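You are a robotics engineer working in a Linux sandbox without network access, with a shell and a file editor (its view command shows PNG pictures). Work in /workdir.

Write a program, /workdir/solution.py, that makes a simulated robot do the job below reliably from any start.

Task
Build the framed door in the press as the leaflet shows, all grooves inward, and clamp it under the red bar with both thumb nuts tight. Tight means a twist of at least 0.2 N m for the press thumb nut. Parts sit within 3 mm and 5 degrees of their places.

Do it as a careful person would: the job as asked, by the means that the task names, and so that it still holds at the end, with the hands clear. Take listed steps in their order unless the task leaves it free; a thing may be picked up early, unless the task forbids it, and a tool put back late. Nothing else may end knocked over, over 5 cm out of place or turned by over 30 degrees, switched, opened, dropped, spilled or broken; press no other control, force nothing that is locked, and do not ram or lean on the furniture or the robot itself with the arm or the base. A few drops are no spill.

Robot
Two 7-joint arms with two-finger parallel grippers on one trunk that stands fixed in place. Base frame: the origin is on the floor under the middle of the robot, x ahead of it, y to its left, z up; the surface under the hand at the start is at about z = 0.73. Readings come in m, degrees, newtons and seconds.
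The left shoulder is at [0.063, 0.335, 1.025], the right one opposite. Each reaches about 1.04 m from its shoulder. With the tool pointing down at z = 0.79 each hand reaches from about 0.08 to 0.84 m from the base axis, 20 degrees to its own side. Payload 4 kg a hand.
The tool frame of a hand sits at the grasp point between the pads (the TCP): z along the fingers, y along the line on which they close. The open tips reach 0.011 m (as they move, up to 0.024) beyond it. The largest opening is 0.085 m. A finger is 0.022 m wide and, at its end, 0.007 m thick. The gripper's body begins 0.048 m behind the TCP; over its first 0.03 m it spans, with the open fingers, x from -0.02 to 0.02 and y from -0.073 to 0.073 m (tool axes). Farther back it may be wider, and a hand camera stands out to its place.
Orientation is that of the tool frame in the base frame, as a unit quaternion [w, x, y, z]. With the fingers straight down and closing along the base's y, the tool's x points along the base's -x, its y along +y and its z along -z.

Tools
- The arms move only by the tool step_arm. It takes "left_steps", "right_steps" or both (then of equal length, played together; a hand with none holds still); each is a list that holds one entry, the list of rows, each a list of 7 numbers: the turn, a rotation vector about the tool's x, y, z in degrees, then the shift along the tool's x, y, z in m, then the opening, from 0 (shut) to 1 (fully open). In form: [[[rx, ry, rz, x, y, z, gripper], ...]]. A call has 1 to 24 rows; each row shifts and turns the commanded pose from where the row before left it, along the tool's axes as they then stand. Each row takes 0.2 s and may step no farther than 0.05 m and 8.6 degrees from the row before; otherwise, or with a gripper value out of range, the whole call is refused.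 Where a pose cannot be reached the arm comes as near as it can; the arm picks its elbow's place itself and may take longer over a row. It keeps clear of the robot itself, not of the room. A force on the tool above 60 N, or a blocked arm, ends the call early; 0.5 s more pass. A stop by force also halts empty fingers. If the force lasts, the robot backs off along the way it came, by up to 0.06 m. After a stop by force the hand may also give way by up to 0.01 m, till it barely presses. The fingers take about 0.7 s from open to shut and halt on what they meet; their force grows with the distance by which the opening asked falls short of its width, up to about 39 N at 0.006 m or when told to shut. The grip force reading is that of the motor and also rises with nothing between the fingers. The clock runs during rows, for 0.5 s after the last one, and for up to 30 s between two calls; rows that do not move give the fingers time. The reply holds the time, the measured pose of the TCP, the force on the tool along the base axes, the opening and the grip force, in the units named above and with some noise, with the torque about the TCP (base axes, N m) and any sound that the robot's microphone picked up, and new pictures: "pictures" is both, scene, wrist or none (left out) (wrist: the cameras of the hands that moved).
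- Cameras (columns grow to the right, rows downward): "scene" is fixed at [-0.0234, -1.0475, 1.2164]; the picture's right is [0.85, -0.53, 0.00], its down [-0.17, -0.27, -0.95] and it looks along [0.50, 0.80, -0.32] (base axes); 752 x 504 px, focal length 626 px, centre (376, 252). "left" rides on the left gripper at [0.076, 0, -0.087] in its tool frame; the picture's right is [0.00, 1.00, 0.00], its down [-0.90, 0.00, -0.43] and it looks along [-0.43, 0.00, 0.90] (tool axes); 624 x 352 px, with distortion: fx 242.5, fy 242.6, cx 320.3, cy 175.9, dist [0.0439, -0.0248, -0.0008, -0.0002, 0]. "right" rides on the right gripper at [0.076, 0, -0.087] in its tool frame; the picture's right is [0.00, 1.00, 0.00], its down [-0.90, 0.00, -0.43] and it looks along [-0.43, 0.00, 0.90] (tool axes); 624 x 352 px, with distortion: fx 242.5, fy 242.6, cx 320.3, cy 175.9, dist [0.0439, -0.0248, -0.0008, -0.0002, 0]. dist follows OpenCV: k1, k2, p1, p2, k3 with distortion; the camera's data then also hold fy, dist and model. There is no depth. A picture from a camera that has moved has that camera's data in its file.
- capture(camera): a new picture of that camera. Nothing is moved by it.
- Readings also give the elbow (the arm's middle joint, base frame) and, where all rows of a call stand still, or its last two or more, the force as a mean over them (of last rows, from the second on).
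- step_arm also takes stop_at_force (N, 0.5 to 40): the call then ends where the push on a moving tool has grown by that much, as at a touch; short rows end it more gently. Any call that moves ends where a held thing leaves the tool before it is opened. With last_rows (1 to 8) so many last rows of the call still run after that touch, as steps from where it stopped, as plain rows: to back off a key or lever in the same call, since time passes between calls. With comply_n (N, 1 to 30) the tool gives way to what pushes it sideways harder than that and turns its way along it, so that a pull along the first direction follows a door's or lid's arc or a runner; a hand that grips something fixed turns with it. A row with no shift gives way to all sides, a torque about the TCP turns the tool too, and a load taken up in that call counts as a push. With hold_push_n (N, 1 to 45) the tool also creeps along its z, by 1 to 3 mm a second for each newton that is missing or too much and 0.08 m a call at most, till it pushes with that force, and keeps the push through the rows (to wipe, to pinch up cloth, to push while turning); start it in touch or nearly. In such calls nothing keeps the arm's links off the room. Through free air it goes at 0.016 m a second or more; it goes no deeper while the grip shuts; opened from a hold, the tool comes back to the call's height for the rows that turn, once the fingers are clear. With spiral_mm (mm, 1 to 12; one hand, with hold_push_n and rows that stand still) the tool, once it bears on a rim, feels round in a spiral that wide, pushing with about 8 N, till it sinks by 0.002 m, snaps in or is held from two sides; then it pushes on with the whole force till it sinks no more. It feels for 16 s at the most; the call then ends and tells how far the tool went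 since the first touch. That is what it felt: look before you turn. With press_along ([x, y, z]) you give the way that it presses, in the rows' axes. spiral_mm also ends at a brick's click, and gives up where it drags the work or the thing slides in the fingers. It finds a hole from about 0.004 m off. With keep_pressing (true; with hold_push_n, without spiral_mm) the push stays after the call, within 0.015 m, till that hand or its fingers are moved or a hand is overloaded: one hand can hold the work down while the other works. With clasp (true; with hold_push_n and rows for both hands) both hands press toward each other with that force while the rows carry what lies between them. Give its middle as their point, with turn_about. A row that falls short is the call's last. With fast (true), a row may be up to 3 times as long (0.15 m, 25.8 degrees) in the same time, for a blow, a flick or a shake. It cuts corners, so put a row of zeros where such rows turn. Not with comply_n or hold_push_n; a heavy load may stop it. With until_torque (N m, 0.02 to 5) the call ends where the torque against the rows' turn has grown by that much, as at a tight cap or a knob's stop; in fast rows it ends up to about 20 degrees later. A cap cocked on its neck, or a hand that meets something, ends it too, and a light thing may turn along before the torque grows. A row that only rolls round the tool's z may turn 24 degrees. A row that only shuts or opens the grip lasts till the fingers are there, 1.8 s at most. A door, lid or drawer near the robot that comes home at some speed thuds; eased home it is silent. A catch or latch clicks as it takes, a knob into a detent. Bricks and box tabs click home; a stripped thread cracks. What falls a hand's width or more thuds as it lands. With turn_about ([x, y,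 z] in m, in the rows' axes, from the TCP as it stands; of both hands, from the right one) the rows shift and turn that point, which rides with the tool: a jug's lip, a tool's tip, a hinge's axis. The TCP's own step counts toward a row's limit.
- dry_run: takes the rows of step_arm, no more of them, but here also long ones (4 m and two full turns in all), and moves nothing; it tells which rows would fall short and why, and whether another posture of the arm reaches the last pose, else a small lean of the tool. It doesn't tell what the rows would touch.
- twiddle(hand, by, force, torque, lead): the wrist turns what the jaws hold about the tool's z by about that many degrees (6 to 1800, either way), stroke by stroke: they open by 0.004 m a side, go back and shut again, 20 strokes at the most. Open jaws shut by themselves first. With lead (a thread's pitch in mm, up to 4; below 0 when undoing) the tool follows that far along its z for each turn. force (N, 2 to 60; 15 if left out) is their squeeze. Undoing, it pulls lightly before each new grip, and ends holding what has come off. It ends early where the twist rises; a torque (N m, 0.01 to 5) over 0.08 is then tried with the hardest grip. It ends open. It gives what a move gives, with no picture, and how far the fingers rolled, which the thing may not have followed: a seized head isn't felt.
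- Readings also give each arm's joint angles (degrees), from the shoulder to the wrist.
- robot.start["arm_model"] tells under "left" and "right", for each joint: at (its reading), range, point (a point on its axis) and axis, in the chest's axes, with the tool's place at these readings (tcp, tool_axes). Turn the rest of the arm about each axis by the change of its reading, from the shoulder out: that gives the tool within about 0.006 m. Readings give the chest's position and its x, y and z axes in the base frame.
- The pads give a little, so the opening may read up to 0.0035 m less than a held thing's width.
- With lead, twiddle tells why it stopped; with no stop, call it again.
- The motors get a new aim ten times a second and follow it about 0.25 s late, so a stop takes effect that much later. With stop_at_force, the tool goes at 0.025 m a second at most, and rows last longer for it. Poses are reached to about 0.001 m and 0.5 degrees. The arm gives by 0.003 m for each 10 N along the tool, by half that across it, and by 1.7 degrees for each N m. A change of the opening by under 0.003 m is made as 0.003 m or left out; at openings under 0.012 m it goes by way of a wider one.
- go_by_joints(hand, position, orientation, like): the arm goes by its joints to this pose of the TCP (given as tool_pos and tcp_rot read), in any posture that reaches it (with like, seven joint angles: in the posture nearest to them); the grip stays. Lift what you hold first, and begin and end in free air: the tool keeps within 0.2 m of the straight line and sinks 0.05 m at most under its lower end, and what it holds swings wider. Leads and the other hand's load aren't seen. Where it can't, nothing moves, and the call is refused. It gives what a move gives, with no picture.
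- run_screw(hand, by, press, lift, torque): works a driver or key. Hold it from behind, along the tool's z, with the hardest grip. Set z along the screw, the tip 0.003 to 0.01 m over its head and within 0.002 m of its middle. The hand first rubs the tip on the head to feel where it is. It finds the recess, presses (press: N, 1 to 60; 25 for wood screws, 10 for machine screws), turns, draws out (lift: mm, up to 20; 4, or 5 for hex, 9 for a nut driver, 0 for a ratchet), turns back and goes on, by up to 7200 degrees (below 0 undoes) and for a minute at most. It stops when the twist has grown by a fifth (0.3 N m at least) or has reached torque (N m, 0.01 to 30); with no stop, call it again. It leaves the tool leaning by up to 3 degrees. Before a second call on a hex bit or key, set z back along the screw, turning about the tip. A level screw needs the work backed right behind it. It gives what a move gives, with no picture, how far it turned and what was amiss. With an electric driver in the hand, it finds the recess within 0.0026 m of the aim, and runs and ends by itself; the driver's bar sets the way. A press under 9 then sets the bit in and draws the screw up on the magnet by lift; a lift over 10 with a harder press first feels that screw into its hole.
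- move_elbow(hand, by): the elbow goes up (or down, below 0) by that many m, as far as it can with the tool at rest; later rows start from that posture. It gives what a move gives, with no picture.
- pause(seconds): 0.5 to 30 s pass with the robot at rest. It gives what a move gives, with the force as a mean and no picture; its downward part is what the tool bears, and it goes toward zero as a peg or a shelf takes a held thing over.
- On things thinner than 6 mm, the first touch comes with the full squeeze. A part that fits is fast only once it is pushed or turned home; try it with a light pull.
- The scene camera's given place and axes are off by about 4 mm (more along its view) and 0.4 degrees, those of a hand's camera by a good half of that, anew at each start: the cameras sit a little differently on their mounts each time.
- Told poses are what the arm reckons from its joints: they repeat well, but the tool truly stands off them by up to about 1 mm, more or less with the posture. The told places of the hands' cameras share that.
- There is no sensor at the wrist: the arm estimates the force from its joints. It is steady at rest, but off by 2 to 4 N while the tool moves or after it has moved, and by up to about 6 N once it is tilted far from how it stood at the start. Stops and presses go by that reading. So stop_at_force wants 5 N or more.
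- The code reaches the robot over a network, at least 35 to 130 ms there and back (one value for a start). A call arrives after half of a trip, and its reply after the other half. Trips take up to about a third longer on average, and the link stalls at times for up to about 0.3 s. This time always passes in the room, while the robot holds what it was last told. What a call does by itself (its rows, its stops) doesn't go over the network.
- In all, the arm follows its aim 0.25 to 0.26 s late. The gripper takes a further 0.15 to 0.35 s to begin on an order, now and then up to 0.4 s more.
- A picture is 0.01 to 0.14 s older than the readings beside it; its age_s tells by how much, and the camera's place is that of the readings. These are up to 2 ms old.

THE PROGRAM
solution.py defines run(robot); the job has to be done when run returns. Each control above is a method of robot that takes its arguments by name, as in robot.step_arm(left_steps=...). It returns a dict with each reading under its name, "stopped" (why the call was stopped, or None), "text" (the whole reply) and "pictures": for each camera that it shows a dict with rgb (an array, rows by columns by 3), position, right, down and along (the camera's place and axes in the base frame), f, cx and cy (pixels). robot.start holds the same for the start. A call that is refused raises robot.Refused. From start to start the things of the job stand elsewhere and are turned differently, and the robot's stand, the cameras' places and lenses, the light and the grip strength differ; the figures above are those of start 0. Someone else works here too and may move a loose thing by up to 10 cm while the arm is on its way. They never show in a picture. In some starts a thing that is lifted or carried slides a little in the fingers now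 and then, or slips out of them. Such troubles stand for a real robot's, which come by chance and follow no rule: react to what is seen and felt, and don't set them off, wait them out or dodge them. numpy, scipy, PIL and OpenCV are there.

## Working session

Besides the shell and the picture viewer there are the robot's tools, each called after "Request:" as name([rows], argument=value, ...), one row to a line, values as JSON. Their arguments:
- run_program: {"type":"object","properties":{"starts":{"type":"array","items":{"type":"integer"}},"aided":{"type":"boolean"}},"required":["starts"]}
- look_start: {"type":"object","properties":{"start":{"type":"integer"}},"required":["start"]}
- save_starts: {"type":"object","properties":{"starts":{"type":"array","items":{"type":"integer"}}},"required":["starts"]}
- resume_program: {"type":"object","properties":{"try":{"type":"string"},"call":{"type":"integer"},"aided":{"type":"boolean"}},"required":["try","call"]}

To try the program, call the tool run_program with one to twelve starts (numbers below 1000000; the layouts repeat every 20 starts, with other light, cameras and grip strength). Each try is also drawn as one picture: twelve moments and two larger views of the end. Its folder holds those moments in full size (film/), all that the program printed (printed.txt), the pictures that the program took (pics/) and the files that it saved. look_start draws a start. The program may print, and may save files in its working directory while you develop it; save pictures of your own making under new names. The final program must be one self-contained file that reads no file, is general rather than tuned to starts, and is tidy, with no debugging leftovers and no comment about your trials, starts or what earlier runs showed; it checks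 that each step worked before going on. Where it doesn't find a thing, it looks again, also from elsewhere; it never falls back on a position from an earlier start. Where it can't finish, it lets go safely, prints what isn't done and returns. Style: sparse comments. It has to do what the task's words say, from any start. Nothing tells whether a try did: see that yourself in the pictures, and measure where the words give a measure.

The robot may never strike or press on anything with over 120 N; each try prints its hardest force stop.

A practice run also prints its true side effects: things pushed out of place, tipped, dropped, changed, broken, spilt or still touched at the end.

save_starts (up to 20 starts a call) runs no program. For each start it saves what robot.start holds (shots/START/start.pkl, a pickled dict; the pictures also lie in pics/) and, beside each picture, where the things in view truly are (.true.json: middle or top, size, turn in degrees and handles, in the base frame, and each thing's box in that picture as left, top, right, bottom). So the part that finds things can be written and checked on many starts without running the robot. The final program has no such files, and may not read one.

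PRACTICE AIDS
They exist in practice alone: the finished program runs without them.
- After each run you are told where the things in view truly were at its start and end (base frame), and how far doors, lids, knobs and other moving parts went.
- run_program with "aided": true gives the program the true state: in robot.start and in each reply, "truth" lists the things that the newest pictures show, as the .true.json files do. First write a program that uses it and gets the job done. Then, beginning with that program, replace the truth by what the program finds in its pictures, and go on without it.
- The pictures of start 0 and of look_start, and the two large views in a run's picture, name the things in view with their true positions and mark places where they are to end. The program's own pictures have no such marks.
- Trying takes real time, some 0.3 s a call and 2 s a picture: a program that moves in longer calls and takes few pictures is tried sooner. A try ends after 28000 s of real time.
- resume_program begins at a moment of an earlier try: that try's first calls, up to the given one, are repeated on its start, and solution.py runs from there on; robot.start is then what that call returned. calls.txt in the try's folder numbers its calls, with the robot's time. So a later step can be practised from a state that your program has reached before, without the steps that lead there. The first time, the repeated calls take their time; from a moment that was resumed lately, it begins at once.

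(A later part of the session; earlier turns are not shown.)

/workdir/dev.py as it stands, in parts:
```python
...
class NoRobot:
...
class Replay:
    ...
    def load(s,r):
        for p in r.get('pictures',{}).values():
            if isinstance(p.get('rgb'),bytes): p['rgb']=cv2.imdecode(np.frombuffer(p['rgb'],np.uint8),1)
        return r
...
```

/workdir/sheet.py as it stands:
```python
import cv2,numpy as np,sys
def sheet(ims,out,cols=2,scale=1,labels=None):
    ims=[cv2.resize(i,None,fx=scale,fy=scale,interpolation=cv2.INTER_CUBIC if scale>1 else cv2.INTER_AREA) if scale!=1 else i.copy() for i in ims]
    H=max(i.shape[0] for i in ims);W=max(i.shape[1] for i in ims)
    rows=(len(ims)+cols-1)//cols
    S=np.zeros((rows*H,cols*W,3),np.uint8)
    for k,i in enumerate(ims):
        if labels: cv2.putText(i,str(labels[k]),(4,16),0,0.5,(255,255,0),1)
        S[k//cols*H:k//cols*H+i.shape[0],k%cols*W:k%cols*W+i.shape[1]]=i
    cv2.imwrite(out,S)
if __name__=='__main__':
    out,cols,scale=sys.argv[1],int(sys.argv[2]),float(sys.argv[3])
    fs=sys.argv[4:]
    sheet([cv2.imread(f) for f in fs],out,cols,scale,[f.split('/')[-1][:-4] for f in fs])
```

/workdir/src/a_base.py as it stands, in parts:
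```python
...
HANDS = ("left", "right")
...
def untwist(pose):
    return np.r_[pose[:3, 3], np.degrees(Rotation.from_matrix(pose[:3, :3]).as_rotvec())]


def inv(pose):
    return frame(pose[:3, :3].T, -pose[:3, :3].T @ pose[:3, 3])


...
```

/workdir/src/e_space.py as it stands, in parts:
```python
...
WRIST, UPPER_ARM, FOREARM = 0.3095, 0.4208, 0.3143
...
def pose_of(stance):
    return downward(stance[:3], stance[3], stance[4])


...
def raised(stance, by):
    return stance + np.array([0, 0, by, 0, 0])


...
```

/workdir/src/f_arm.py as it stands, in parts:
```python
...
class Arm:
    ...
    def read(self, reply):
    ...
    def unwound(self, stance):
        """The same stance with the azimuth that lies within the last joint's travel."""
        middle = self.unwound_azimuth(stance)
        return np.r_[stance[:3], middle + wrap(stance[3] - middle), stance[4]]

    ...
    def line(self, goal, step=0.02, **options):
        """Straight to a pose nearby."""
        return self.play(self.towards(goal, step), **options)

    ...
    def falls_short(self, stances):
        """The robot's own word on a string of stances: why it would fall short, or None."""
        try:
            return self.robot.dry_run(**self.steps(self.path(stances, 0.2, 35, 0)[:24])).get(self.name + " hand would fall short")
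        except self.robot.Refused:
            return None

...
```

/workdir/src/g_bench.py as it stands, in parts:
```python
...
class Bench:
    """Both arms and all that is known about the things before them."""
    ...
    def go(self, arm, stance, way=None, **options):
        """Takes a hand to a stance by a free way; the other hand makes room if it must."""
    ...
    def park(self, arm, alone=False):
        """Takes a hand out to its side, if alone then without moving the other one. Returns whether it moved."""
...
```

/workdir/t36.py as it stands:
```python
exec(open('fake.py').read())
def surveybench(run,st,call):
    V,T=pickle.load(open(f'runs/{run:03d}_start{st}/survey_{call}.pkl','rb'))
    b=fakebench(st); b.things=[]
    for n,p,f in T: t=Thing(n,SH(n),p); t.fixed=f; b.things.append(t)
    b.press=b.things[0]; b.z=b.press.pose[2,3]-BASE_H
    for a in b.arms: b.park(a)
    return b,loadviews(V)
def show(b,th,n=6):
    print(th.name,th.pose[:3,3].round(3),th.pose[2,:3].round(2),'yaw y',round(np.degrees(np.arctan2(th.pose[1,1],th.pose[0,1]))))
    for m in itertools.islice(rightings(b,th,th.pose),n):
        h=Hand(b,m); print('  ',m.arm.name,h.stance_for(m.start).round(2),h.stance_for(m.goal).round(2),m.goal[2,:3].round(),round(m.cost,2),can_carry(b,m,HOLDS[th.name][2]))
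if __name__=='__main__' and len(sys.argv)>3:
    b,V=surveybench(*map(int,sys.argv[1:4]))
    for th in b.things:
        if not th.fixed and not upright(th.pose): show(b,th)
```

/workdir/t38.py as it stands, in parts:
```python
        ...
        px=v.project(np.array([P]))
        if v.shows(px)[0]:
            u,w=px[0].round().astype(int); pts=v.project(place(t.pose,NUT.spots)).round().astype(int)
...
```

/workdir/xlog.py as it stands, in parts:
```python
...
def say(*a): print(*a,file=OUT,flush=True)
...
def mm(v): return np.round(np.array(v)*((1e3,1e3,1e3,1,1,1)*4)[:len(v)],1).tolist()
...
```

View /workdir/v/a.png

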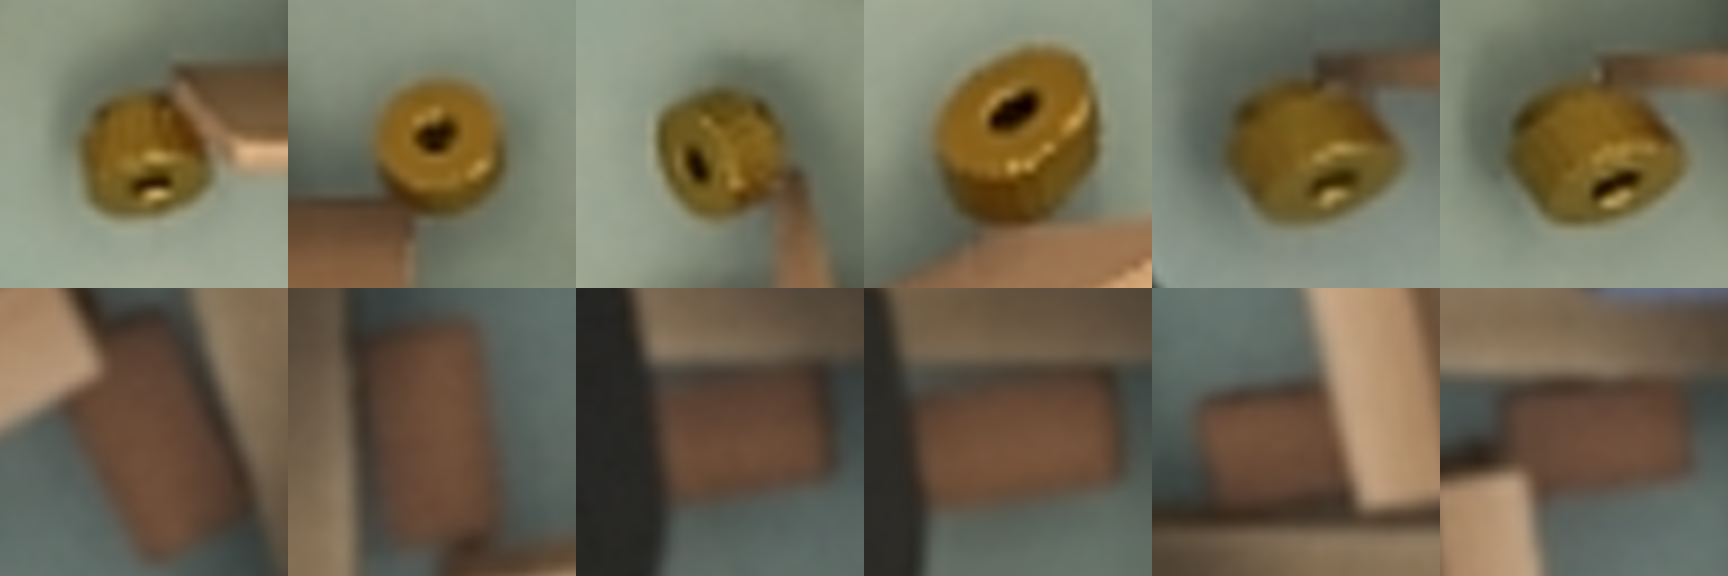

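```bash
cd /workdir && sed -i 's/if v.shows(px)\[0\]:/if v.shows(px,12)[0]:/' t38.py && python t38.py | tail -22
```

```text
    right 187 97 [-0.06  0.17] red 0.3 yel 0.78 1.0 [201. 157.  58.]
    left 41 70 [-0.04  0.17] red 0.3 yel 0.85 1.0 [156. 118.  38.]
    left 455 109 [-0.04  0.17] red 0.28 yel 0.74 1.0 [212. 164.  62.]
    left 338 123 [-0.04  0.17] red 0.27 yel 0.75 1.0 [201. 156.  56.]
    left 455 130 [-0.04  0.17] red 0.29 yel 0.82 1.0 [177. 136.  46.]
[array([ 0.759, -0.109])]
472 (0.483, -0.414, 0.739) [ 0.4834 -0.413   0.7384] 0.9337748344370861 0.6918037 393
    left 349 262 [-0.04  0.17] red 0.26 yel 0.65 1.0 [148. 115.  42.]
    right 264 101 [-0.06  0.17] red 0.06 yel 0.38 0.57 [255. 254. 142.]
    right 285 195 [-0.06  0.17] red 0.12 yel 0.48 1.0 [246. 234. 121.]
    right 383 261 [-0.06  0.17] red 0.06 yel 0.2 0.0 [255. 254. 174.]
472 (0.796, -0.117, 0.739) [ 0.7954 -0.1172  0.7343] 0.790193842645382 1.0 509
    left 35 91 [-0.04  0.17] red 0.35 yel 0.96 1.0 [126.  90.  24.]
    left 461 90 [-0.04  0.17] red 0.34 yel 0.88 1.0 [147. 105.  33.]
    left 341 104 [-0.04  0.17] red 0.34 yel 0.82 1.0 [157. 113.  36.]
    left 475 127 [-0.04  0.17] red 0.35 yel 0.87 1.0 [140. 100.  31.]
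    right 559 109 [-0.06  0.17] red 0.37 yel 0.9 1.0 [115.  84.  27.]
    right 487 22 [-0.06  0.17] red 0.39 yel 0.93 1.0 [110.  77.  20.]
    right 221 89 [-0.06  0.17] red 0.34 yel 0.8 1.0 [148. 110.  38.]
    right 341 105 [-0.06  0.17] red 0.34 yel 0.81 1.0 [154. 114.  38.]
    right 163 83 [-0.06  0.17] red 0.35 yel 0.86 1.0 [140. 102.  33.]
[array([ 0.795, -0.117]), array([ 0.485, -0.411])]
```

View /workdir/v/a.png

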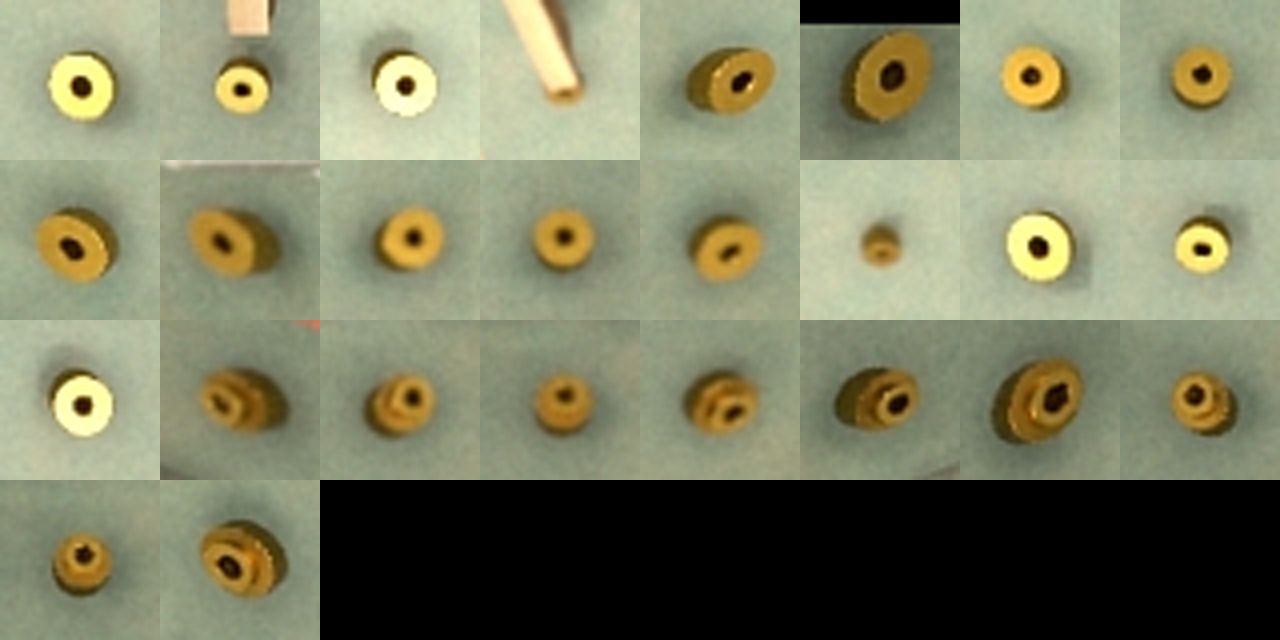

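```bash
cd /workdir; grep -H "survey missing \['" runs/02[1-4]_*/notes.txt | cut -c6-100 | awk -F/ '{print $1, $2}' | sed 's/notes.txt://' | head -70; cat build.py ed.py; cat x5.py | head -30
```

```text
021_start52 29 survey missing ['upper stile']
021_start55 363 survey missing ['upper stile']
021_start55 390 survey missing ['upper stile']
021_start55 417 survey missing ['upper stile']
023_start61 692 survey missing ['nut']
023_start61 720 survey missing ['nut']
023_start61 748 survey missing ['nut']
023_start61 786 survey missing ['nut']
023_start61 814 survey missing ['nut']
023_start61 841 survey missing ['nut']
023_start61 947 survey missing ['nut']
023_start61 975 survey missing ['nut']
023_start61 1003 survey missing ['nut']
023_start61 1054 survey missing ['nut']
023_start61 1081 survey missing ['nut']
023_start61 1109 survey missing ['nut']
023_start61 1174 survey missing ['nut']
023_start61 1202 survey missing ['nut']
023_start61 1229 survey missing ['nut']
023_start61 1258 survey missing ['nut']
023_start61 1286 survey missing ['nut']
023_start61 1314 survey missing ['nut']
023_start61 1344 survey missing ['nut']
023_start61 1371 survey missing ['nut']
023_start61 1399 survey missing ['nut']
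023_start61 1427 survey missing ['nut']
023_start61 1455 survey missing ['nut']
023_start61 1483 survey missing ['nut']
023_start61 1512 survey missing ['nut']
023_start61 1540 survey missing ['nut']
023_start61 1567 survey missing ['nut']
023_start63 74 survey missing ['lower stile']
023_start63 133 survey missing ['lower stile']
023_start63 161 survey missing ['lower stile']
023_start63 454 survey missing ['lower stile']
023_start63 513 survey missing ['lower stile']
023_start64 582 survey missing ['bar']
023_start64 609 survey missing ['bar']
023_start64 636 survey missing ['bar']
023_start64 664 survey missing ['bar']
023_start64 691 survey missing ['bar']
023_start64 718 survey missing ['bar']
023_start64 746 survey missing ['bar']
023_start64 773 survey missing ['bar']
023_start64 800 survey missing ['bar']
023_start64 828 survey missing ['bar']
023_start64 855 survey missing ['bar']
023_start64 882 survey missing ['bar']
023_start64 910 survey missing ['bar']
023_start64 937 survey missing ['bar']
023_start64 964 survey missing ['bar']
023_start65 688 survey missing ['nut']
023_start65 716 survey missing ['nut']
023_start65 743 survey missing ['nut']
023_start65 808 survey missing ['nut']
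023_start65 835 survey missing ['nut']
023_start65 862 survey missing ['nut']
023_start65 892 survey missing ['nut']
023_start65 919 survey missing ['nut']
023_start65 947 survey missing ['nut']
023_start65 977 survey missing ['nut']
023_start65 1004 survey missing ['nut']
023_start65 1060 survey missing ['nut']
023_start65 1088 survey missing ['nut']
023_start65 1115 survey missing ['nut']
023_start65 1144 survey missing ['nut']
023_start65 1172 survey missing ['nut']
023_start65 1199 survey missing ['nut']
024_start70 29 survey missing ['lower stile', 'nut']
024_start70 56 survey missing ['nut']
import glob,sys
src=''.join(open(f).read() for f in sorted(glob.glob('/workdir/src/*.py')))
for extra in sys.argv[1:]: src+='\n\n'+open(extra).read()
open('/workdir/solution.py','w').write(src.rstrip()+'\n')
import glob,sys
def rep(a,b,count=1):
    hits=[f for f in glob.glob('/workdir/src/*.py') if a in open(f).read()]
    assert len(hits)==1 and (count==0 or open(hits[0]).read().count(a)==count),(hits,a[:80])
    s=open(hits[0]).read(); open(hits[0],'w').write(s.replace(a,b))
def swap(start,end,new):
    """replaces from the text start up to (not including) the text end"""
    hits=[f for f in glob.glob('/workdir/src/*.py') if start in open(f).read()]
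    assert len(hits)==1,(hits,start)
    s=open(hits[0]).read(); assert s.count(start)==1,start; i=s.index(start); j=len(s) if end is None else s.index(end,i+len(start))
    open(hits[0],'w').write(s[:i]+new+s[j:])
CUR=[0]; PLAN=[]; RNG=[None]
_cp=checkpoint
def checkpoint(tag,bench):
    if RNG[0] is None:
        RNG[0]=np.random.default_rng(int(abs(bench.robot.start['left_tool_pos'][0])*1e4)+7)
        PLAN.extend(RNG[0].choice([0,1,2,3,4,6,7,8,9,10,11],4,replace=False).tolist()); say('PLAN',sorted(PLAN))
    CUR[0]=tag; _cp(tag,bench)
_bring=Hand.bring
def bring(s,entry):
    if CUR[0] in PLAN:
        PLAN.remove(CUR[0]); arm=s.arm
        poses=arm.path(s.bench.way(arm,arm.over(s.stance_for(s.goal),entry+.012)) or [arm.stance])
        n=max(1,int(len(poses)*RNG[0].uniform(.02,.9))); arm.play(poses[:n]); say('LETGO',s.thing.name,(s.part()[:3,3]-s.bench.press.pose[:3,3]).round(3))
        arm.load=None; arm.set_gap(s.width+.02); arm.load=s; arm.set_gap(0.0)
    _bring(s,entry)
Hand.bring=bring
```

```bash
cd /workdir && cat > x6.py <<'EOF'
def _run(robot):
    b=Bench(robot)
    for a in b.arms: b.park(a)
    for a,az in ((b.arms[1],90),(b.arms[0],270),(b.arms[1],-110),(b.arms[0],450)):
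        d=np.array([.57,-a.side*.33]); d/=np.linalg.norm(d)
        def st(L,z=1.06): 
            r=np.sqrt(L*L-(z+WRIST-a.shoulder[2])**2); return a.unwound(np.r_[a.shoulder[:2]+r*d,z,az,0])
        b.go(a,st(.71))
        for L in (.716,.72,.724,.726,.728,.73,.732,.734,.736,.74):
            s=st(L); fs=a.falls_short([s]); a.line(pose_of(s),.004)
            say(a.name,L,fs,a.stopped,mm(untwist(inv(pose_of(s))@a.tool)),np.round(a.joints),a.force.round())
        a.line(pose_of(st(.73)),.004)
        for dz in (-.003,-.006,-.009,-.012):
            s=raised(st(.73),dz); a.line(pose_of(s),.003,stop_at_force=10); say('  down',a.stopped,mm(untwist(inv(pose_of(s))@a.tool)),a.force.round())
        b.park(a)
EOF
python build.py xlog.py x6.py
```

```text
(no output)
```

Request:
run_program(starts=[11])

```text
start 11: the program ran to its end; ended at 125 s after 124 calls; force stops 0; side effects: none; picture: runs/025_start11/film.png
truly, at the start (base frame, m): door stile middle [0.446, -0.021, 0.752], turned 85.0 degrees; door stile middle [0.445, -0.337, 0.752], turned -94.0 degrees; door rail middle [0.491, 0.189, 0.78], turned 67.0 degrees; door rail middle [0.654, 0.302, 0.78], turned -98.0 degrees; loose tenon middle [0.569, 0.219, 0.755], turned -90.0 degrees; loose tenon middle [0.57, 0.167, 0.755], turned -90.0 degrees; loose tenon middle [0.57, 0.115, 0.755], turned -90.0 degrees; loose tenon middle [0.57, 0.063, 0.755], turned -90.0 degrees; centre panel middle [0.716, -0.537, 0.793], turned -52.0 degrees; clamp bar middle [0.526, -0.256, 0.741], turned -84.0 degrees; press thumb nut middle [0.538, -0.581, 0.739], turned 70.0 degrees; press thumb nut middle [0.612, -0.617, 0.739], turned -177.0 degrees; rail holder middle [0.594, 0.141,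 0.739], turned -90.0 degrees; leaflet middle [0.769, 0.155, 0.875], turned -88.0 degrees
truly, at the end (base frame, m): door stile middle [0.446, -0.021, 0.752], turned 85.0 degrees; door stile middle [0.445, -0.337, 0.752], turned -94.0 degrees; door rail middle [0.491, 0.189, 0.78], turned 67.0 degrees; door rail middle [0.654, 0.302, 0.78], turned -98.0 degrees; loose tenon middle [0.569, 0.219, 0.755], turned -90.0 degrees; loose tenon middle [0.57, 0.167, 0.755], turned -90.0 degrees; loose tenon middle [0.57, 0.115, 0.755], turned -90.0 degrees; loose tenon middle [0.57, 0.063, 0.755], turned -90.0 degrees; centre panel middle [0.716, -0.537, 0.793], turned -52.0 degrees; clamp bar middle [0.526, -0.256, 0.741], turned -84.0 degrees; press thumb nut middle [0.538, -0.581, 0.739], turned 70.0 degrees; press thumb nut middle [0.612, -0.617, 0.739], turned -177.0 degrees; clamp peg middle [0.341, 0.637, 0.76], turned -90.0 degrees; soft-close damper middle [0.43, 0.65, 0.74], turned -90.0 degrees; clamp peg middle [0.341, 0.733, 0.76], turned -90.0 degrees
```

```bash
cd /workdir && cut -c1-190 runs/025_start11/notes.txt
```

```text
   unwind right [ 99. -19. 109.  77.  18.  96. 103.] [-25.  10.   6.  76.  -1.  94. 121.] None
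right 0.716 None None [0.1, -0.1, 0.0, 0.3, -0.0, 0.3] [ 29.  52.  -8.  22.   6. 106.  58.] [ 0. -3. -1.]
right 0.72 None None [0.4, -0.1, -0.4, 0.3, -0.0, 0.3] [ 29.  54.  -8.  18.   6. 108.  58.] [ 2. -0. -3.]
right 0.724 None None [-0.2, 0.0, 0.1, 0.3, -0.0, 0.3] [ 29.  56.  -7.  14.   6. 110.  58.] [ 2. -0. -1.]
right 0.726 None None [0.7, -0.0, 0.8, -0.1, -0.1, 0.2] [ 29.  56.  -7.  13.   6. 110.  59.] [ 2. -2. -1.]
right 0.728 None None [1.0, 0.3, 1.1, -0.0, -0.2, 0.2] [ 30.  58.  -7.   9.   6. 113.  59.] [ 0. -0. -2.]
right 0.73 None None [0.0, -0.3, 0.8, -0.1, -0.1, 0.2] [ 30.  60.  -7.   6.   6. 114.  59.] [-0. -1. -2.]
right 0.732 None None [0.1, -0.2, 0.7, -0.1, 0.4, 0.2] [ 30.  62. -10.   1.  10. 117.  60.] [-0. -0. -1.]
right 0.734 None None [-1.1, -2.3, 0.7, -0.1, 0.4, 0.2] [ 30.  62. -10.   1.  10. 117.  60.] [-0.  0. -1.]
right 0.736 None None [-0.9, -3.4, 0.5, -0.4, 0.2, -0.0] [ 30.  62.  -8.   1.   8. 117.  60.] [ 0. -1. -1.]
right 0.74 row 1 (row 1: joint 4, 6 at its end (1 is at the shoulder); short by 0.006 m and 0.0 degrees; no clear posture reaches the last pose from here; it does with the tool turned by [11
  down None [0.4, -0.6, 0.8, 0.2, -0.0, -0.0] [ 2. -2. -2.]
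  down None [0.0, 0.6, -0.3, 0.2, -0.0, -0.0] [ 1. -1. -1.]
  down None [0.1, 0.1, 0.0, 0.2, -0.0, -0.0] [ 2. -2. -2.]
  down None [0.1, 0.2, 0.5, 0.2, -0.0, -0.0] [2. 0. 0.]
left 0.716 None None [-0.6, -0.2, 0.5, -0.1, -0.1, -0.3] [ 25.  50. -18.  28.  14. 103.  56.] [ 0. -1.  0.]
left 0.72 None None [-0.7, -0.3, 0.2, -0.1, -0.1, -0.3] [ 26.  52. -18.  25.  14. 105.  56.] [ 1.  1. -1.]
left 0.724 None None [0.2, 0.4, 0.4, -0.0, -0.2, -0.3] [ 26.  53. -17.  22.  14. 106.  57.] [-1.  0. -1.]
left 0.726 None None [0.2, 0.1, 1.0, -0.1, -0.1, -0.3] [ 27.  54. -17.  20.  15. 107.  57.] [-0.  0. -2.]
left 0.728 None None [0.1, -0.4, 0.5, 0.0, 0.0, 0.2] [ 27.  55. -17.  18.  15. 108.  58.] [ 0. -1. -1.]
left 0.73 None None [-0.2, -0.2, 0.3, 0.0, 0.0, 0.2] [ 27.  55. -17.  16.  15. 109.  58.] [ 0. -0. -1.]
left 0.732 None None [-0.2, 0.1, 1.0, -0.0, -0.2, 0.2] [ 28.  56. -17.  14.  15. 110.  58.] [ 1. -1. -0.]
left 0.734 None None [0.1, -0.1, 0.1, -0.0, -0.2, 0.2] [ 28.  58. -16.  11.  15. 112.  59.] [ 0. -1. -1.]
left 0.736 None None [0.1, 0.1, 0.1, 0.0, 0.0, 0.2] [ 29.  59. -16.   8.  15. 114.  59.] [ 0.  0. -1.]
left 0.74 None None [-0.9, 0.8, 0.5, -0.1, 0.4, -0.0] [ 30.  61.  26.   3. -26. 117.  61.] [ 1. -1. -1.]
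  down None [0.7, 0.4, 0.2, 0.0, 0.0, 0.1] [ 1.  1. -1.]
  down None [0.8, -0.2, -0.3, 0.2, -0.0, 0.1] [ 1.  1. -1.]
  down None [0.5, 0.2, -0.6, 0.0, 0.0, 0.1] [ 0.  1. -1.]
  down None [0.3, -0.4, -0.1, 0.2, -0.0, -0.0] [ 0.  1. -1.]
   unwind left [  4.  11.  43.  77.  -8.  94. 128.] [-24.  10.   6.  76.  -1.  94. 120.] None
right 0.716 None None [0.6, -0.5, -0.3, -0.0, -0.2, -0.2] [  34.   51.   19.   24.  -15.  106. -136.] [ 1. -2. -2.]
right 0.72 None None [0.4, -0.0, 0.3, -0.0, -0.2, -0.2] [  33.   53.   19.   21.  -16.  107. -136.] [ 0. -0. -0.]
right 0.724 None None [-0.2, 0.2, 0.0, -0.0, -0.2, -0.2] [  33.   55.   18.   17.  -16.  109. -137.] [ 1. -1. -0.]
right 0.726 None None [0.2, -0.6, 0.1, -0.0, -0.2, -0.2] [  32.   56.   18.   14.  -16.  111. -137.] [ 0. -1. -2.]
right 0.728 None None [-1.0, 0.3, 0.2, 0.1, -0.1, 0.4] [  32.   58.   18.   10.  -17.  113. -139.] [ 2. -1. -1.]
right 0.73 None None [-1.2, 0.4, -0.7, 0.1, -0.1, 0.4] [  31.   60.   18.    3.  -18.  117. -140.] [ 1. -1. -1.]
right 0.732 None None [0.0, 0.5, 1.1, 0.1, -0.2, 0.4] [  30.   61.   18.    2.  -18.  117. -140.] [-0.  0. -1.]
right 0.734 None None [1.2, 1.1, 0.8, 0.4, -0.2, -0.0] [  31.   61.   22.    2.  -21.  117. -140.] [ 2.  0. -1.]
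right 0.736 row 1 (row 1: joint 4, 6 at its end (1 is at the shoulder); short by 0.005 m and 0.0 degrees; no clear posture reaches the last pose from here; it does with the tool turned by [1
right 0.74 row 1 (row 1: joint 4, 6 at its end (1 is at the shoulder); short by 0.009 m and 0.0 degrees; no clear posture reaches the last pose from here; it does with the tool turned by [6.
  down None [6.0, 5.2, 1.1, 0.3, -0.1, -0.0] [ 2. -0. -2.]
  down None [6.0, 5.4, 0.5, 0.3, -0.2, -0.0] [ 1. -2. -1.]
  down None [6.7, 5.3, 0.8, 0.3, -0.1, -0.0] [ 2. -2. -3.]
  down None [6.2, 5.4, 0.9, 0.3, -0.1, -0.0] [ 2. -0. -1.]
left 0.716 None None [1.2, 0.3, -0.3, 0.2, -0.2, -0.0] [  34.   49.   19.   28.  -15.  104. -115.] [ 1.  0. -1.]
left 0.72 None None [0.3, -0.4, -0.6, 0.2, -0.2, -0.0] [  33.   51.   18.   25.  -15.  105. -115.] [ 1. -0. -1.]
left 0.724 None None [0.2, -0.3, -0.9, 0.2, -0.2, 0.2] [  33.   52.   18.   22.  -15.  107. -116.] [ 1.  0. -0.]
left 0.726 None None [0.0, 0.1, -0.3, 0.2, -0.2, 0.2] [  32.   53.   18.   20.  -15.  108. -116.] [ 0.  0. -1.]
left 0.728 None None [0.3, 0.0, -0.2, 0.2, -0.2, 0.2] [  32.   54.   18.   19.  -16.  108. -116.] [ 1.  0. -2.]
left 0.73 None None [0.1, 0.3, -0.4, 0.2, -0.2, -0.0] [  32.   55.   18.   16.  -16.  110. -117.] [ 1.  0. -2.]
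left 0.732 None None [-0.3, -0.4, -0.9, -0.2, 0.0, -0.0] [  32.   55.   18.   16.  -16.  110. -117.] [ 1.  0. -2.]
left 0.734 None None [-0.0, 0.1, -0.6, -0.2, 0.0, -0.0] [  32.   57.   18.   12.  -16.  112. -117.] [ 1.  0. -1.]
left 0.736 None None [0.1, 0.2, 0.3, -0.2, 0.0, -0.0] [  31.   58.   18.    9.  -16.  113. -118.] [ 0. -0. -2.]
left 0.74 None None [1.0, -1.4, 0.7, -0.2, 0.0, -0.0] [  30.   61.   18.    2.  -17.  117. -119.] [-1. -0. -1.]
  down None [-0.2, 0.3, -0.3, -0.2, 0.0, -0.0] [ 1.  0. -1.]
  down None [0.3, -0.0, -0.6, -0.2, 0.0, -0.0] [ 0.  0. -2.]
  down None [0.3, 0.4, 0.1, -0.2, 0.0, -0.0] [-0. -0. -2.]
  down None [-0.0, 0.1, -0.5, -0.2, 0.1, -0.0] [-0. -0. -2.]
```

```bash
cd /workdir && cat > t38.py <<'EOF'
exec(open('dev.py').read())
for L in range(20):
    s=NoRobot(L).start; R=np.array(s['chest axes']); o=[]
    for h in HANDS:
        m=s['arm_model'][h]; p0,p1=np.array(m['point'][:2]); a=np.array(m['axis'][0])
        q=p0+a*((p1-p0)@a); o+=[p1,q]
    print(L,np.array(s['chest position']),R[0],*o)
print(s['arm_model']['left'])
EOF
python t38.py
```

```text
0 [-0.     -0.      1.0249] [1.     0.0004 0.    ] [0.0629 0.3345 0.    ] [0.06 0.33 0.  ] [ 0.0591 -0.3353  0.    ] [ 0.06 -0.33  0.  ]
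1 [-0.      0.0001  1.0247] [1.     0.0004 0.    ] [0.06   0.3354 0.    ] [0.06 0.33 0.  ] [ 0.0575 -0.3348  0.    ] [ 0.06 -0.33  0.  ]
2 [0.     0.0002 1.025 ] [1.     0.0004 0.    ] [0.0649 0.3323 0.    ] [0.06 0.33 0.  ] [ 0.0631 -0.3344  0.    ] [ 0.06 -0.33  0.  ]
3 [ 0.     -0.      1.0249] [1.     0.0004 0.    ] [0.0651 0.3284 0.    ] [0.06 0.33 0.  ] [ 0.064  -0.3336  0.    ] [ 0.06 -0.33  0.  ]
4 [ 0.     -0.0002  1.0247] [1.     0.0004 0.    ] [0.0561 0.3337 0.    ] [0.06 0.33 0.  ] [ 0.0619 -0.335   0.    ] [ 0.06 -0.33  0.  ]
5 [ 0.     -0.      1.0248] [1.     0.0004 0.    ] [0.0631 0.3344 0.    ] [0.06 0.33 0.  ] [ 0.0587 -0.3352  0.    ] [ 0.06 -0.33  0.  ]
6 [-0.      0.      1.0247] [1. 0. 0.] [0.0557 0.3332 0.    ] [0.06 0.33 0.  ] [ 0.0636 -0.334   0.    ] [ 0.06 -0.33  0.  ]
7 [ 0.0001 -0.0001  1.0249] [1.     0.0004 0.    ] [0.0554 0.3328 0.    ] [0.06 0.33 0.  ] [ 0.0632 -0.3344  0.    ] [ 0.06 -0.33  0.  ]
8 [-0.0001  0.0001  1.0249] [1. 0. 0.] [0.0628 0.3346 0.    ] [0.06 0.33 0.  ] [ 0.0608 -0.3353  0.    ] [ 0.06 -0.33  0.  ]
9 [-0.      0.      1.0248] [1. 0. 0.] [0.0629 0.3345 0.    ] [0.06 0.33 0.  ] [ 0.0628 -0.3346  0.    ] [ 0.06 -0.33  0.  ]
10 [0.0001 0.0002 1.0249] [1.     0.0004 0.    ] [0.0568 0.3343 0.    ] [0.06 0.33 0.  ] [ 0.0614 -0.3352  0.    ] [ 0.06 -0.33  0.  ]
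11 [0.0001 0.0001 1.0247] [1.     0.0004 0.    ] [0.06   0.3354 0.    ] [0.06 0.33 0.  ] [ 0.0638 -0.3262  0.    ] [ 0.06 -0.33  0.  ]
12 [-0.0001 -0.      1.0247] [1.     0.0004 0.    ] [0.0624 0.3348 0.    ] [0.06 0.33 0.  ] [ 0.0587 -0.3352  0.    ] [ 0.06 -0.33  0.  ]
13 [0.0001 0.0001 1.0249] [1. 0. 0.] [0.0639 0.3263 0.    ] [0.06 0.33 0.  ] [ 0.0631 -0.3344  0.    ] [ 0.06 -0.33  0.  ]
14 [-0.0001 -0.0001  1.0249] [1.     0.0004 0.    ] [0.0583 0.3351 0.    ] [0.06 0.33 0.  ] [ 0.0635 -0.3341  0.    ] [ 0.06 -0.33  0.  ]
15 [0.0001 0.0001 1.025 ] [1. 0. 0.] [0.0648 0.3325 0.    ] [0.06 0.33 0.  ] [ 0.0634 -0.3341  0.    ] [ 0.06 -0.33  0.  ]
16 [0.0001 0.0001 1.0247] [1.     0.0004 0.    ] [0.059  0.3353 0.    ] [0.06 0.33 0.  ] [ 0.0637 -0.3339  0.    ] [ 0.06 -0.33  0.  ]
17 [-0.0002 -0.0001  1.0249] [1. 0. 0.] [0.0648 0.3275 0.    ] [0.06 0.33 0.  ] [ 0.0636 -0.334   0.    ] [ 0.06 -0.33  0.  ]
18 [ 0.     -0.      1.0247] [1.     0.0004 0.    ] [0.0564 0.334  0.    ] [0.06 0.33 0.  ] [ 0.0615 -0.3352  0.    ] [ 0.06 -0.33  0.  ]
19 [-0.0001  0.0001  1.0248] [1.     0.0004 0.    ] [0.0598 0.3354 0.    ] [0.06 0.33 0.  ] [ 0.0597 -0.3354  0.    ] [ 0.06 -0.33  0.  ]
{'at': [-2.58, 8.6, -25.4, 81.15, 3.78, 91.05, 157.51], 'range': [[-175.0, 175.0], [-126.0, 126.0], [-175.0, 175.0], [2.0, 145.0], [-175.0, 175.0], [-117.0, 117.0], [-175.0, 175.0]], 'point': [[0.06, 0.33, -0.1284], [0.0598, 0.3354, 0.0], [0.0909, 0.3432, 0.208], [0.1199, 0.3387, 0.4164], [0.31, 0.2531, 0.4207], [0.4078, 0.2124, 0.4227], [0.4079, 0.2125, 0.2553]], 'axis': [[0.0, 0.0, -1.0], [-0.045, 0.999, 0.0], [0.1494, 0.0067, 0.9888], [0.383, 0.9215, -0.0641], [0.9237, -0.3826, 0.0187], [0.3827, 0.9239, 0.0019], [0.001, 0.0016, -1.0]], 'slides': [False, False, False, False, False, False, False], 'tcp':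 [0.408, 0.2127, 0.1132], 'tool_axes': [[-1.0, 0.0001, -0.001], [0.0001, 1.0, 0.0016], [0.001, 0.0016, -1.0]]}
```

```bash
cd /workdir && cat > t38.py <<'EOF'
import pickle,glob,numpy as np
for st in (71,68,69):
    L=pickle.load(open(f'runs/024_start{st}/log.pkl','rb')); t=0
    for i,(n,k,r) in enumerate(L):
        if n=='twiddle':
            h=k['hand']; p=L[i-1][2]
            print(st,i,h,round(r['clock']-p['clock']),r.get('fingers rolled'),np.round(p[h+'_joint angles'][6]),np.round(r[h+'_joint angles'][6]),np.round(p[h+'_tool_pos'],4),np.round(r[h+'_tool_pos'],4),r[h+'_finger_gap'],{k:v for k,v in r.items() if not k.startswith(('left','right','chest','clock','text','pictures','fingers')) and v})
    print([k for k in r])
EOF
python t38.py | cut -c1-260
```

```text
71 372 right 61 780.0 -109.0 -153.0 [ 0.6328 -0.358   0.9951] [ 0.6327 -0.3579  0.9919] 0.0381 {'strokes': 5}
71 374 right 60 730.0 -153.0 -161.0 [ 0.6327 -0.3578  0.9912] [ 0.6327 -0.3579  0.9892] 0.0381 {'strokes': 5}
71 376 right 71 711.0 -161.0 -102.0 [ 0.6327 -0.3579  0.9901] [ 0.6333 -0.3566  0.9887] 0.0385 {'strokes': 6}
71 378 right 66 601.0 -102.0 -162.0 [ 0.6336 -0.3585  0.9915] [ 0.6326 -0.3579  0.99  ] 0.0385 {'strokes': 6}
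71 380 right 71 293.0 -162.0 57.0 [ 0.6328 -0.3579  0.9911] [ 0.6328 -0.3578  0.991 ] 0.0385 {'strokes': 7}
71 382 right 64 477.0 57.0 -56.0 [ 0.6328 -0.3578  0.991 ] [ 0.6326 -0.3575  0.9904] 0.0385 {'strokes': 7}
71 384 right 65 661.0 -56.0 -166.0 [ 0.6325 -0.3574  0.9903] [ 0.6323 -0.3584  0.9903] 0.0385 {'strokes': 7}
71 386 right 69 362.0 -166.0 -5.0 [ 0.6331 -0.3579  0.9906] [ 0.6327 -0.358   0.9901] 0.0385 {'stopped': 'the twist at the wrist rose to the torque asked for', 'strokes': 8}
['stopped', 'text', 'clock', 'left_tool_pos', 'left_tcp_rot', 'left_wrist_force', 'left_moment', 'left_finger_gap', 'left_gripper_force', 'left_joint angles', 'left_elbow', 'right_tool_pos', 'right_tcp_rot', 'right_wrist_force', 'right_moment', 'right_finger_g
68 362 right 64 800.0 -125.0 -175.0 [ 0.5335 -0.3078  0.9967] [ 0.5329 -0.308   0.9926] 0.0388 {'strokes': 5}
68 364 right 62 720.0 -174.0 -176.0 [ 0.5326 -0.3081  0.9915] [ 0.5329 -0.3081  0.9895] 0.0384 {'strokes': 5}
68 366 right 72 711.0 -176.0 -128.0 [ 0.5329 -0.3084  0.9914] [ 0.533  -0.3081  0.9904] 0.0391 {'strokes': 6}
68 368 right 64 287.0 -128.0 -78.0 [ 0.5331 -0.3082  0.9915] [ 0.5331 -0.3068  0.9912] 0.0384 {'strokes': 7}
68 370 right 62 482.0 -78.0 -175.0 [ 0.5324 -0.3081  0.9916] [ 0.5324 -0.3073  0.9918] 0.0388 {'strokes': 7}
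68 372 right 65 397.0 -176.0 -76.0 [ 0.5327 -0.3085  0.9917] [ 0.5333 -0.3076  0.9925] 0.0391 {'strokes': 6}
68 374 right 77 403.0 -76.0 25.0 [ 0.5328 -0.3089  0.9916] [ 0.5333 -0.308   0.9924] 0.0384 {'strokes': 9}
68 376 right 75 590.0 25.0 -175.0 [ 0.5334 -0.3081  0.9914] [ 0.5323 -0.3077  0.9905] 0.0388 {'strokes': 9}
68 411 right 13 11.0 45.0 32.0 [ 0.5329 -0.3077  0.9895] [ 0.5336 -0.3073  0.9909] 0.0384 {'stopped': 'the twist at the wrist rose to the torque asked for', 'strokes': 2}
68 443 left 67 990.0 -86.0 167.0 [0.5331 0.048  0.9977] [0.5332 0.0478 0.9942] 0.0384 {'strokes': 6}
68 445 left 61 710.0 167.0 159.0 [0.5327 0.0491 0.9921] [0.533 0.048 0.99 ] 0.0384 {'strokes': 5}
68 447 left 63 475.0 159.0 51.0 [0.5331 0.0477 0.9907] [0.533  0.0484 0.9911] 0.0384 {'stopped': 'the twist at the wrist rose to the torque asked for', 'strokes': 6}
68 458 right 78 677.0 43.0 -84.0 [ 0.5338 -0.3077  0.9893] [ 0.5329 -0.309   0.99  ] 0.0384 {'strokes': 8}
68 460 right 37 123.0 -84.0 -60.0 [ 0.5337 -0.3077  0.9918] [ 0.5331 -0.308   0.9921] 0.0384 {'stopped': 'the twist at the wrist rose to the torque asked for', 'strokes': 5}
['stopped', 'text', 'clock', 'left_tool_pos', 'left_tcp_rot', 'left_wrist_force', 'left_moment', 'left_finger_gap', 'left_gripper_force', 'left_joint angles', 'left_elbow', 'right_tool_pos', 'right_tcp_rot', 'right_wrist_force', 'right_moment', 'right_finger_g
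69 517 right 61 780.0 -107.0 -158.0 [ 0.6322 -0.3091  0.9956] [ 0.6325 -0.3087  0.9938] 0.0388 {'strokes': 5}
69 519 right 60 720.0 -158.0 -158.0 [ 0.6317 -0.3088  0.9903] [ 0.6327 -0.3085  0.9889] 0.0388 {'strokes': 5}
69 521 right 72 712.0 -157.0 -118.0 [ 0.6318 -0.309   0.9916] [ 0.6319 -0.3092  0.9901] 0.0392 {'strokes': 6}
69 523 right 77 478.0 -118.0 -67.0 [ 0.632  -0.3092  0.9911] [ 0.6326 -0.309   0.9906] 0.0384 {'strokes': 8}
69 525 right 68 406.0 -67.0 -121.0 [ 0.6319 -0.3096  0.9905] [ 0.6322 -0.3091  0.9907] 0.0384 {'strokes': 8}
69 527 right 58 223.0 -121.0 -20.0 [ 0.6322 -0.3092  0.9911] [ 0.6327 -0.3087  0.9911] 0.0384 {'stopped': 'the twist at the wrist rose to the torque asked for', 'strokes': 7}
69 580 left 66 1000.0 -112.0 156.0 [0.6332 0.0468 0.9947] [0.6326 0.0477 0.9912] 0.038 {'strokes': 6}
69 582 left 60 720.0 155.0 156.0 [0.6322 0.0479 0.9913] [0.6331 0.0485 0.9897] 0.0384 {'strokes': 5}
69 584 left 67 506.0 156.0 78.0 [0.633  0.048  0.9899] [0.633  0.0487 0.9895] 0.0384 {'strokes': 6}
69 586 left 60 318.0 78.0 52.0 [0.6336 0.0485 0.9909] [0.6331 0.0488 0.9906] 0.0384 {'strokes': 7}
69 588 left 63 348.0 52.0 54.0 [0.6329 0.0475 0.9909] [0.633  0.0484 0.9915] 0.0384 {'strokes': 8}
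69 590 left 40 171.0 54.0 -110.0 [0.6335 0.0475 0.9904] [0.6332 0.0481 0.9906] 0.0384 {'stopped': 'the twist at the wrist rose to the torque asked for', 'strokes': 5}
69 603 right 46 360.0 -102.0 -104.0 [ 0.6323 -0.3095  0.9886] [ 0.6322 -0.3098  0.989 ] 0.0384 {'stopped': 'the twist at the wrist rose to the torque asked for', 'strokes': 4}
['stopped', 'text', 'clock', 'left_tool_pos', 'left_tcp_rot', 'left_wrist_force', 'left_moment', 'left_finger_gap', 'left_gripper_force', 'left_joint angles', 'left_elbow', 'right_tool_pos', 'right_tcp_rot', 'right_wrist_force', 'right_moment', 'right_finger_g
```

```bash
cd /workdir && cat > t38.py <<'EOF'
import pickle,glob,numpy as np
for d in sorted(glob.glob('runs/021_start*'))[:12]:
    L=pickle.load(open(d+'/log.pkl','rb')); print(d)
    last=None
    for i,(n,k,r) in enumerate(L):
        if n=='twiddle':
            h=k['hand']; print('  ',i,h,r.get('fingers rolled'),r.get('strokes'),(r.get('stopped') or '')[:90],np.round(r[h+'_moment'],2))
            last=i
        elif last and r.get('truth') and r.get('pictures') and i<last+8:
            print('      ',i,[ (np.round(t['centre'],4).tolist(),t['yaw']) for t in r['truth'] if 'nut' in t['name'] and t['centre'][2]>.9][:2]); last=None
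print([t for n,k,r in L for t in r.get('truth',[]) if 'nut' in t['name']][-1])
L=pickle.load(open('runs/024_start71/log.pkl','rb'))
print(L[380][2]['text'])
EOF
python t38.py | cut -c1-420
```

```text
runs/021_start45
runs/021_start46
   354 right 820.0 6  [-0.1   0.18 -0.08]
   356 right 720.0 5  [ 0.19  0.05 -0.04]
   358 right 658.0 7 the twist at the wrist rose to the torque asked for [ 0.03 -0.06  0.14]
       362 [([0.583, -0.258, 0.969], -2.0)]
   398 left 1010.0 6  [-0.11  0.02 -0.15]
   400 left 720.0 5  [-0.02 -0.01  0.01]
   402 left 600.0 6  [-0.11 -0.03  0.2 ]
   404 left 174.0 5 the twist at the wrist rose to the torque asked for [-0.06  0.12  0.01]
       408 [([0.583, -0.258, 0.969], -2.0), ([0.583, 0.098, 0.969], -3.0)]
   415 right 49.0 2 the twist at the wrist rose to the torque asked for [ 0.17  0.1  -0.09]
runs/021_start47
   372 right 940.0 6  [ 0.09  0.08 -0.01]
   374 right 720.0 5  [ 0.07 -0.06  0.  ]
   376 right 501.0 5 the twist at the wrist rose to the torque asked for [-0.17 -0.04  0.02]
       380 [([0.583, -0.308, 0.969], -52.0)]
   405 right 50.0 1 the grip shut on nothing [ 0.03  0.03 -0.06]
   407 right 0.0 0 the jaws are shut, and hold nothing [ 0.06 -0.18  0.07]
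   409 right 196.0 4 it turns too hard, or the strokes slip, at about 0.32 N m [-0.23  0.03 -0.1 ]
   411 right 166.0 4 it turns too hard, or the strokes slip, at about 0.36 N m [ 0.04  0.11 -0.19]
   413 right 209.0 4 it turns too hard, or the strokes slip, at about 0.29 N m [ 0.29  0.01 -0.1 ]
   415 right 127.0 4 it turns too hard, or the strokes slip, at about 0.36 N m [-0.15  0.06  0.08]
   417 right 167.0 4 it turns too hard, or the strokes slip, at about 0.38 N m [ 0.11 -0.08 -0.02]
   419 right 167.0 4 it turns too hard, or the strokes slip, at about 0.31 N m [ 0.04 -0.18 -0.06]
runs/021_start48
   368 right 1000.0 6  [-0.32  0.14  0.  ]
   370 right 720.0 5  [-0.05  0.23  0.03]
   372 right 452.0 6 the twist at the wrist rose to the torque asked for [-0.05  0.3  -0.03]
       376 [([0.533, -0.308, 0.969], -71.0)]
   438 left 820.0 6  [-0.1   0.16  0.14]
   440 left 720.0 5  [-0.11  0.24  0.13]
   442 left 657.0 7 the twist at the wrist rose to the torque asked for [-0.01  0.12  0.05]
       446 [([0.533, -0.308, 0.969], -71.0), ([0.533, 0.048, 0.969], -168.0)]
   454 right 160.0 5 the twist at the wrist rose to the torque asked for [ 0.02  0.27 -0.1 ]
runs/021_start49
   412 right 1020.0 6  [-0.04 -0.08 -0.1 ]
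   414 right 720.0 5  [ 0.3  -0.2   0.21]
   416 right 424.0 6 the twist at the wrist rose to the torque asked for [-0.13 -0.15 -0.03]
       420 [([0.633, -0.308, 0.969], 156.0)]
   468 left 980.0 6  [ 0.39 -0.18 -0.27]
   470 left 720.0 5  [ 0.35 -0.37 -0.2 ]
   472 left 600.0 6  [ 0.05 -0.66 -0.19]
   474 left 493.0 9 the twist at the wrist rose to the torque asked for [ 0.12 -0.49 -0.21]
       478 [([0.633, 0.048, 0.969], 131.0), ([0.633, -0.308, 0.969], 156.0)]
   486 right 271.0 5 the twist at the wrist rose to the torque asked for [-0.23 -0.03  0.08]
runs/021_start50
   389 right 980.0 6  [-0.05  0.06  0.  ]
   391 right 720.0 5  [-0.11  0.07 -0.02]
   393 right 451.0 5 the twist at the wrist rose to the torque asked for [-0.2   0.21  0.02]
       397 [([0.633, -0.258, 0.969], 32.0)]
   440 left 1000.0 6  [ 0.1  -0.28  0.07]
   442 left 720.0 5  [ 0.11 -0.02  0.07]
   444 left 450.0 5 the twist at the wrist rose to the torque asked for [ 0.22 -0.04  0.09]
       448 [([0.633, 0.098, 0.969], -94.0), ([0.633, -0.258, 0.969], 32.0)]
   456 right 17.0 2 the twist at the wrist rose to the torque asked for [-0.32  0.04 -0.15]
runs/021_start51
runs/021_start52
runs/021_start53
   375 right 1000.0 6  [-0.04  0.22 -0.09]
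   377 right 720.0 5  [-0.01  0.1  -0.03]
   379 right 480.0 6  [-0.05  0.27 -0.1 ]
   381 right 1.0 2 the twist at the wrist rose to the torque asked for [ 0.21  0.27 -0.08]
       385 [([0.583, -0.258, 0.969], 167.0)]
   461 left 830.0 6  [-0.08  0.   -0.27]
   463 left 720.0 5  [-0.05 -0.17 -0.2 ]
   465 left 605.0 6 the twist at the wrist rose to the torque asked for [ 0.   -0.08 -0.2 ]
       469 [([0.583, 0.098, 0.969], 95.0), ([0.583, -0.258, 0.969], 167.0)]
   476 right 11.0 2 the twist at the wrist rose to the torque asked for [-0.1   0.16 -0.01]
runs/021_start54
   380 right 840.0 6  [ 0.32 -0.09  0.07]
   382 right 720.0 5  [0.13 0.07 0.02]
   384 right 659.0 6  [ 0.37 -0.13  0.05]
   386 right 426.0 5 the twist at the wrist rose to the torque asked for [0.23 0.41 0.11]
       390 [([0.483, -0.308, 0.969], -37.0)]
   415 right 950.0 6  [0.07 0.49 0.25]
   417 right 710.0 5  [0.13 0.03 0.14]
   419 right 600.0 6  [0.05 0.07 0.11]
   421 right 711.0 7  [0.31 0.09 0.12]
   423 right 720.0 5  [0.34 0.17 0.  ]
   425 right 2.0 2 the twist at the wrist rose to the torque asked for [0.23 0.19 0.12]
       429 [([0.483, -0.308, 0.969], -37.0), ([0.483, 0.048, 0.969], 121.0)]
   436 right 661.0 7  [ 0.17 -0.09  0.06]
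   438 right 239.0 4 the twist at the wrist rose to the torque asked for [ 0.32 -0.12  0.16]
runs/021_start55
runs/021_start56
   381 right 830.0 6  [-0.08  0.03 -0.24]
   383 right 720.0 5  [-0.12  0.14 -0.06]
   385 right 605.0 6 the twist at the wrist rose to the torque asked for [-0.03  0.14 -0.16]
       389 [([0.483, -0.208, 0.969], -167.0)]
   411 left 1030.0 6  [0.21 0.09 0.06]
   413 left 730.0 5  [ 0.09 -0.26  0.07]
   415 left 399.0 5 the twist at the wrist rose to the torque asked for [-0.2  -0.09  0.19]
       419 [([0.483, 0.148, 0.969], 179.0), ([0.483, -0.208, 0.969], -167.0)]
   426 right 2.0 2 the twist at the wrist rose to the torque asked for [-0.07  0.18 -0.12]
{'name': 'press thumb nut', 'centre': [0.483, -0.208, 0.969], 'size': [0.026, 0.026, 0.018], 'yaw': -176.0, 'tilt': 0, 'foot_top_z': [0.96, 0.978]}
clock: 1018.5
left_tool_pos: [0.4017, 0.5192, 1.1488]
left_tcp_rot: [0.001, -0.705, 0.709, -0.001]
left_wrist_force: [0.6, -2.4, 1.2]
left_mean force: [0.58, -2.38, 1.15]
left_moment: [0.19, 0.01, -0.05]
left_finger_gap: 0.0851
left_gripper_force: 0.0
left_joint angles: [-48.1, 12.0, -24.8, 75.3, 4.9, 93.7, 114.4]
left_elbow: [0.1121, 0.397, 1.4371]
right_tool_pos: [0.6328, -0.3578, 0.991]
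right_tcp_rot: [0.001, 0.865, 0.502, -0.002]
right_wrist_force: [3.0, 1.4, 0.2]
right_mean force: [2.93, 1.32, 0.18]
right_moment: [-0.34, 0.49, -0.26]
right_finger_gap: 0.0385
right_gripper_force: 0.0
right_joint angles: [-9.3, 39.8, -13.8, 60.2, 9.2, 81.1, 57.3]
right_elbow: [0.3241, -0.3789, 1.3489]
chest position: [-0.0002, -0.0001, 1.0248]
chest axes: [[1.0, 0.0, 0.0], [0.0, 1.0, 0.0], [0.0, 0.0, 1.0]]
fingers rolled: 293.0
strokes: 7
```

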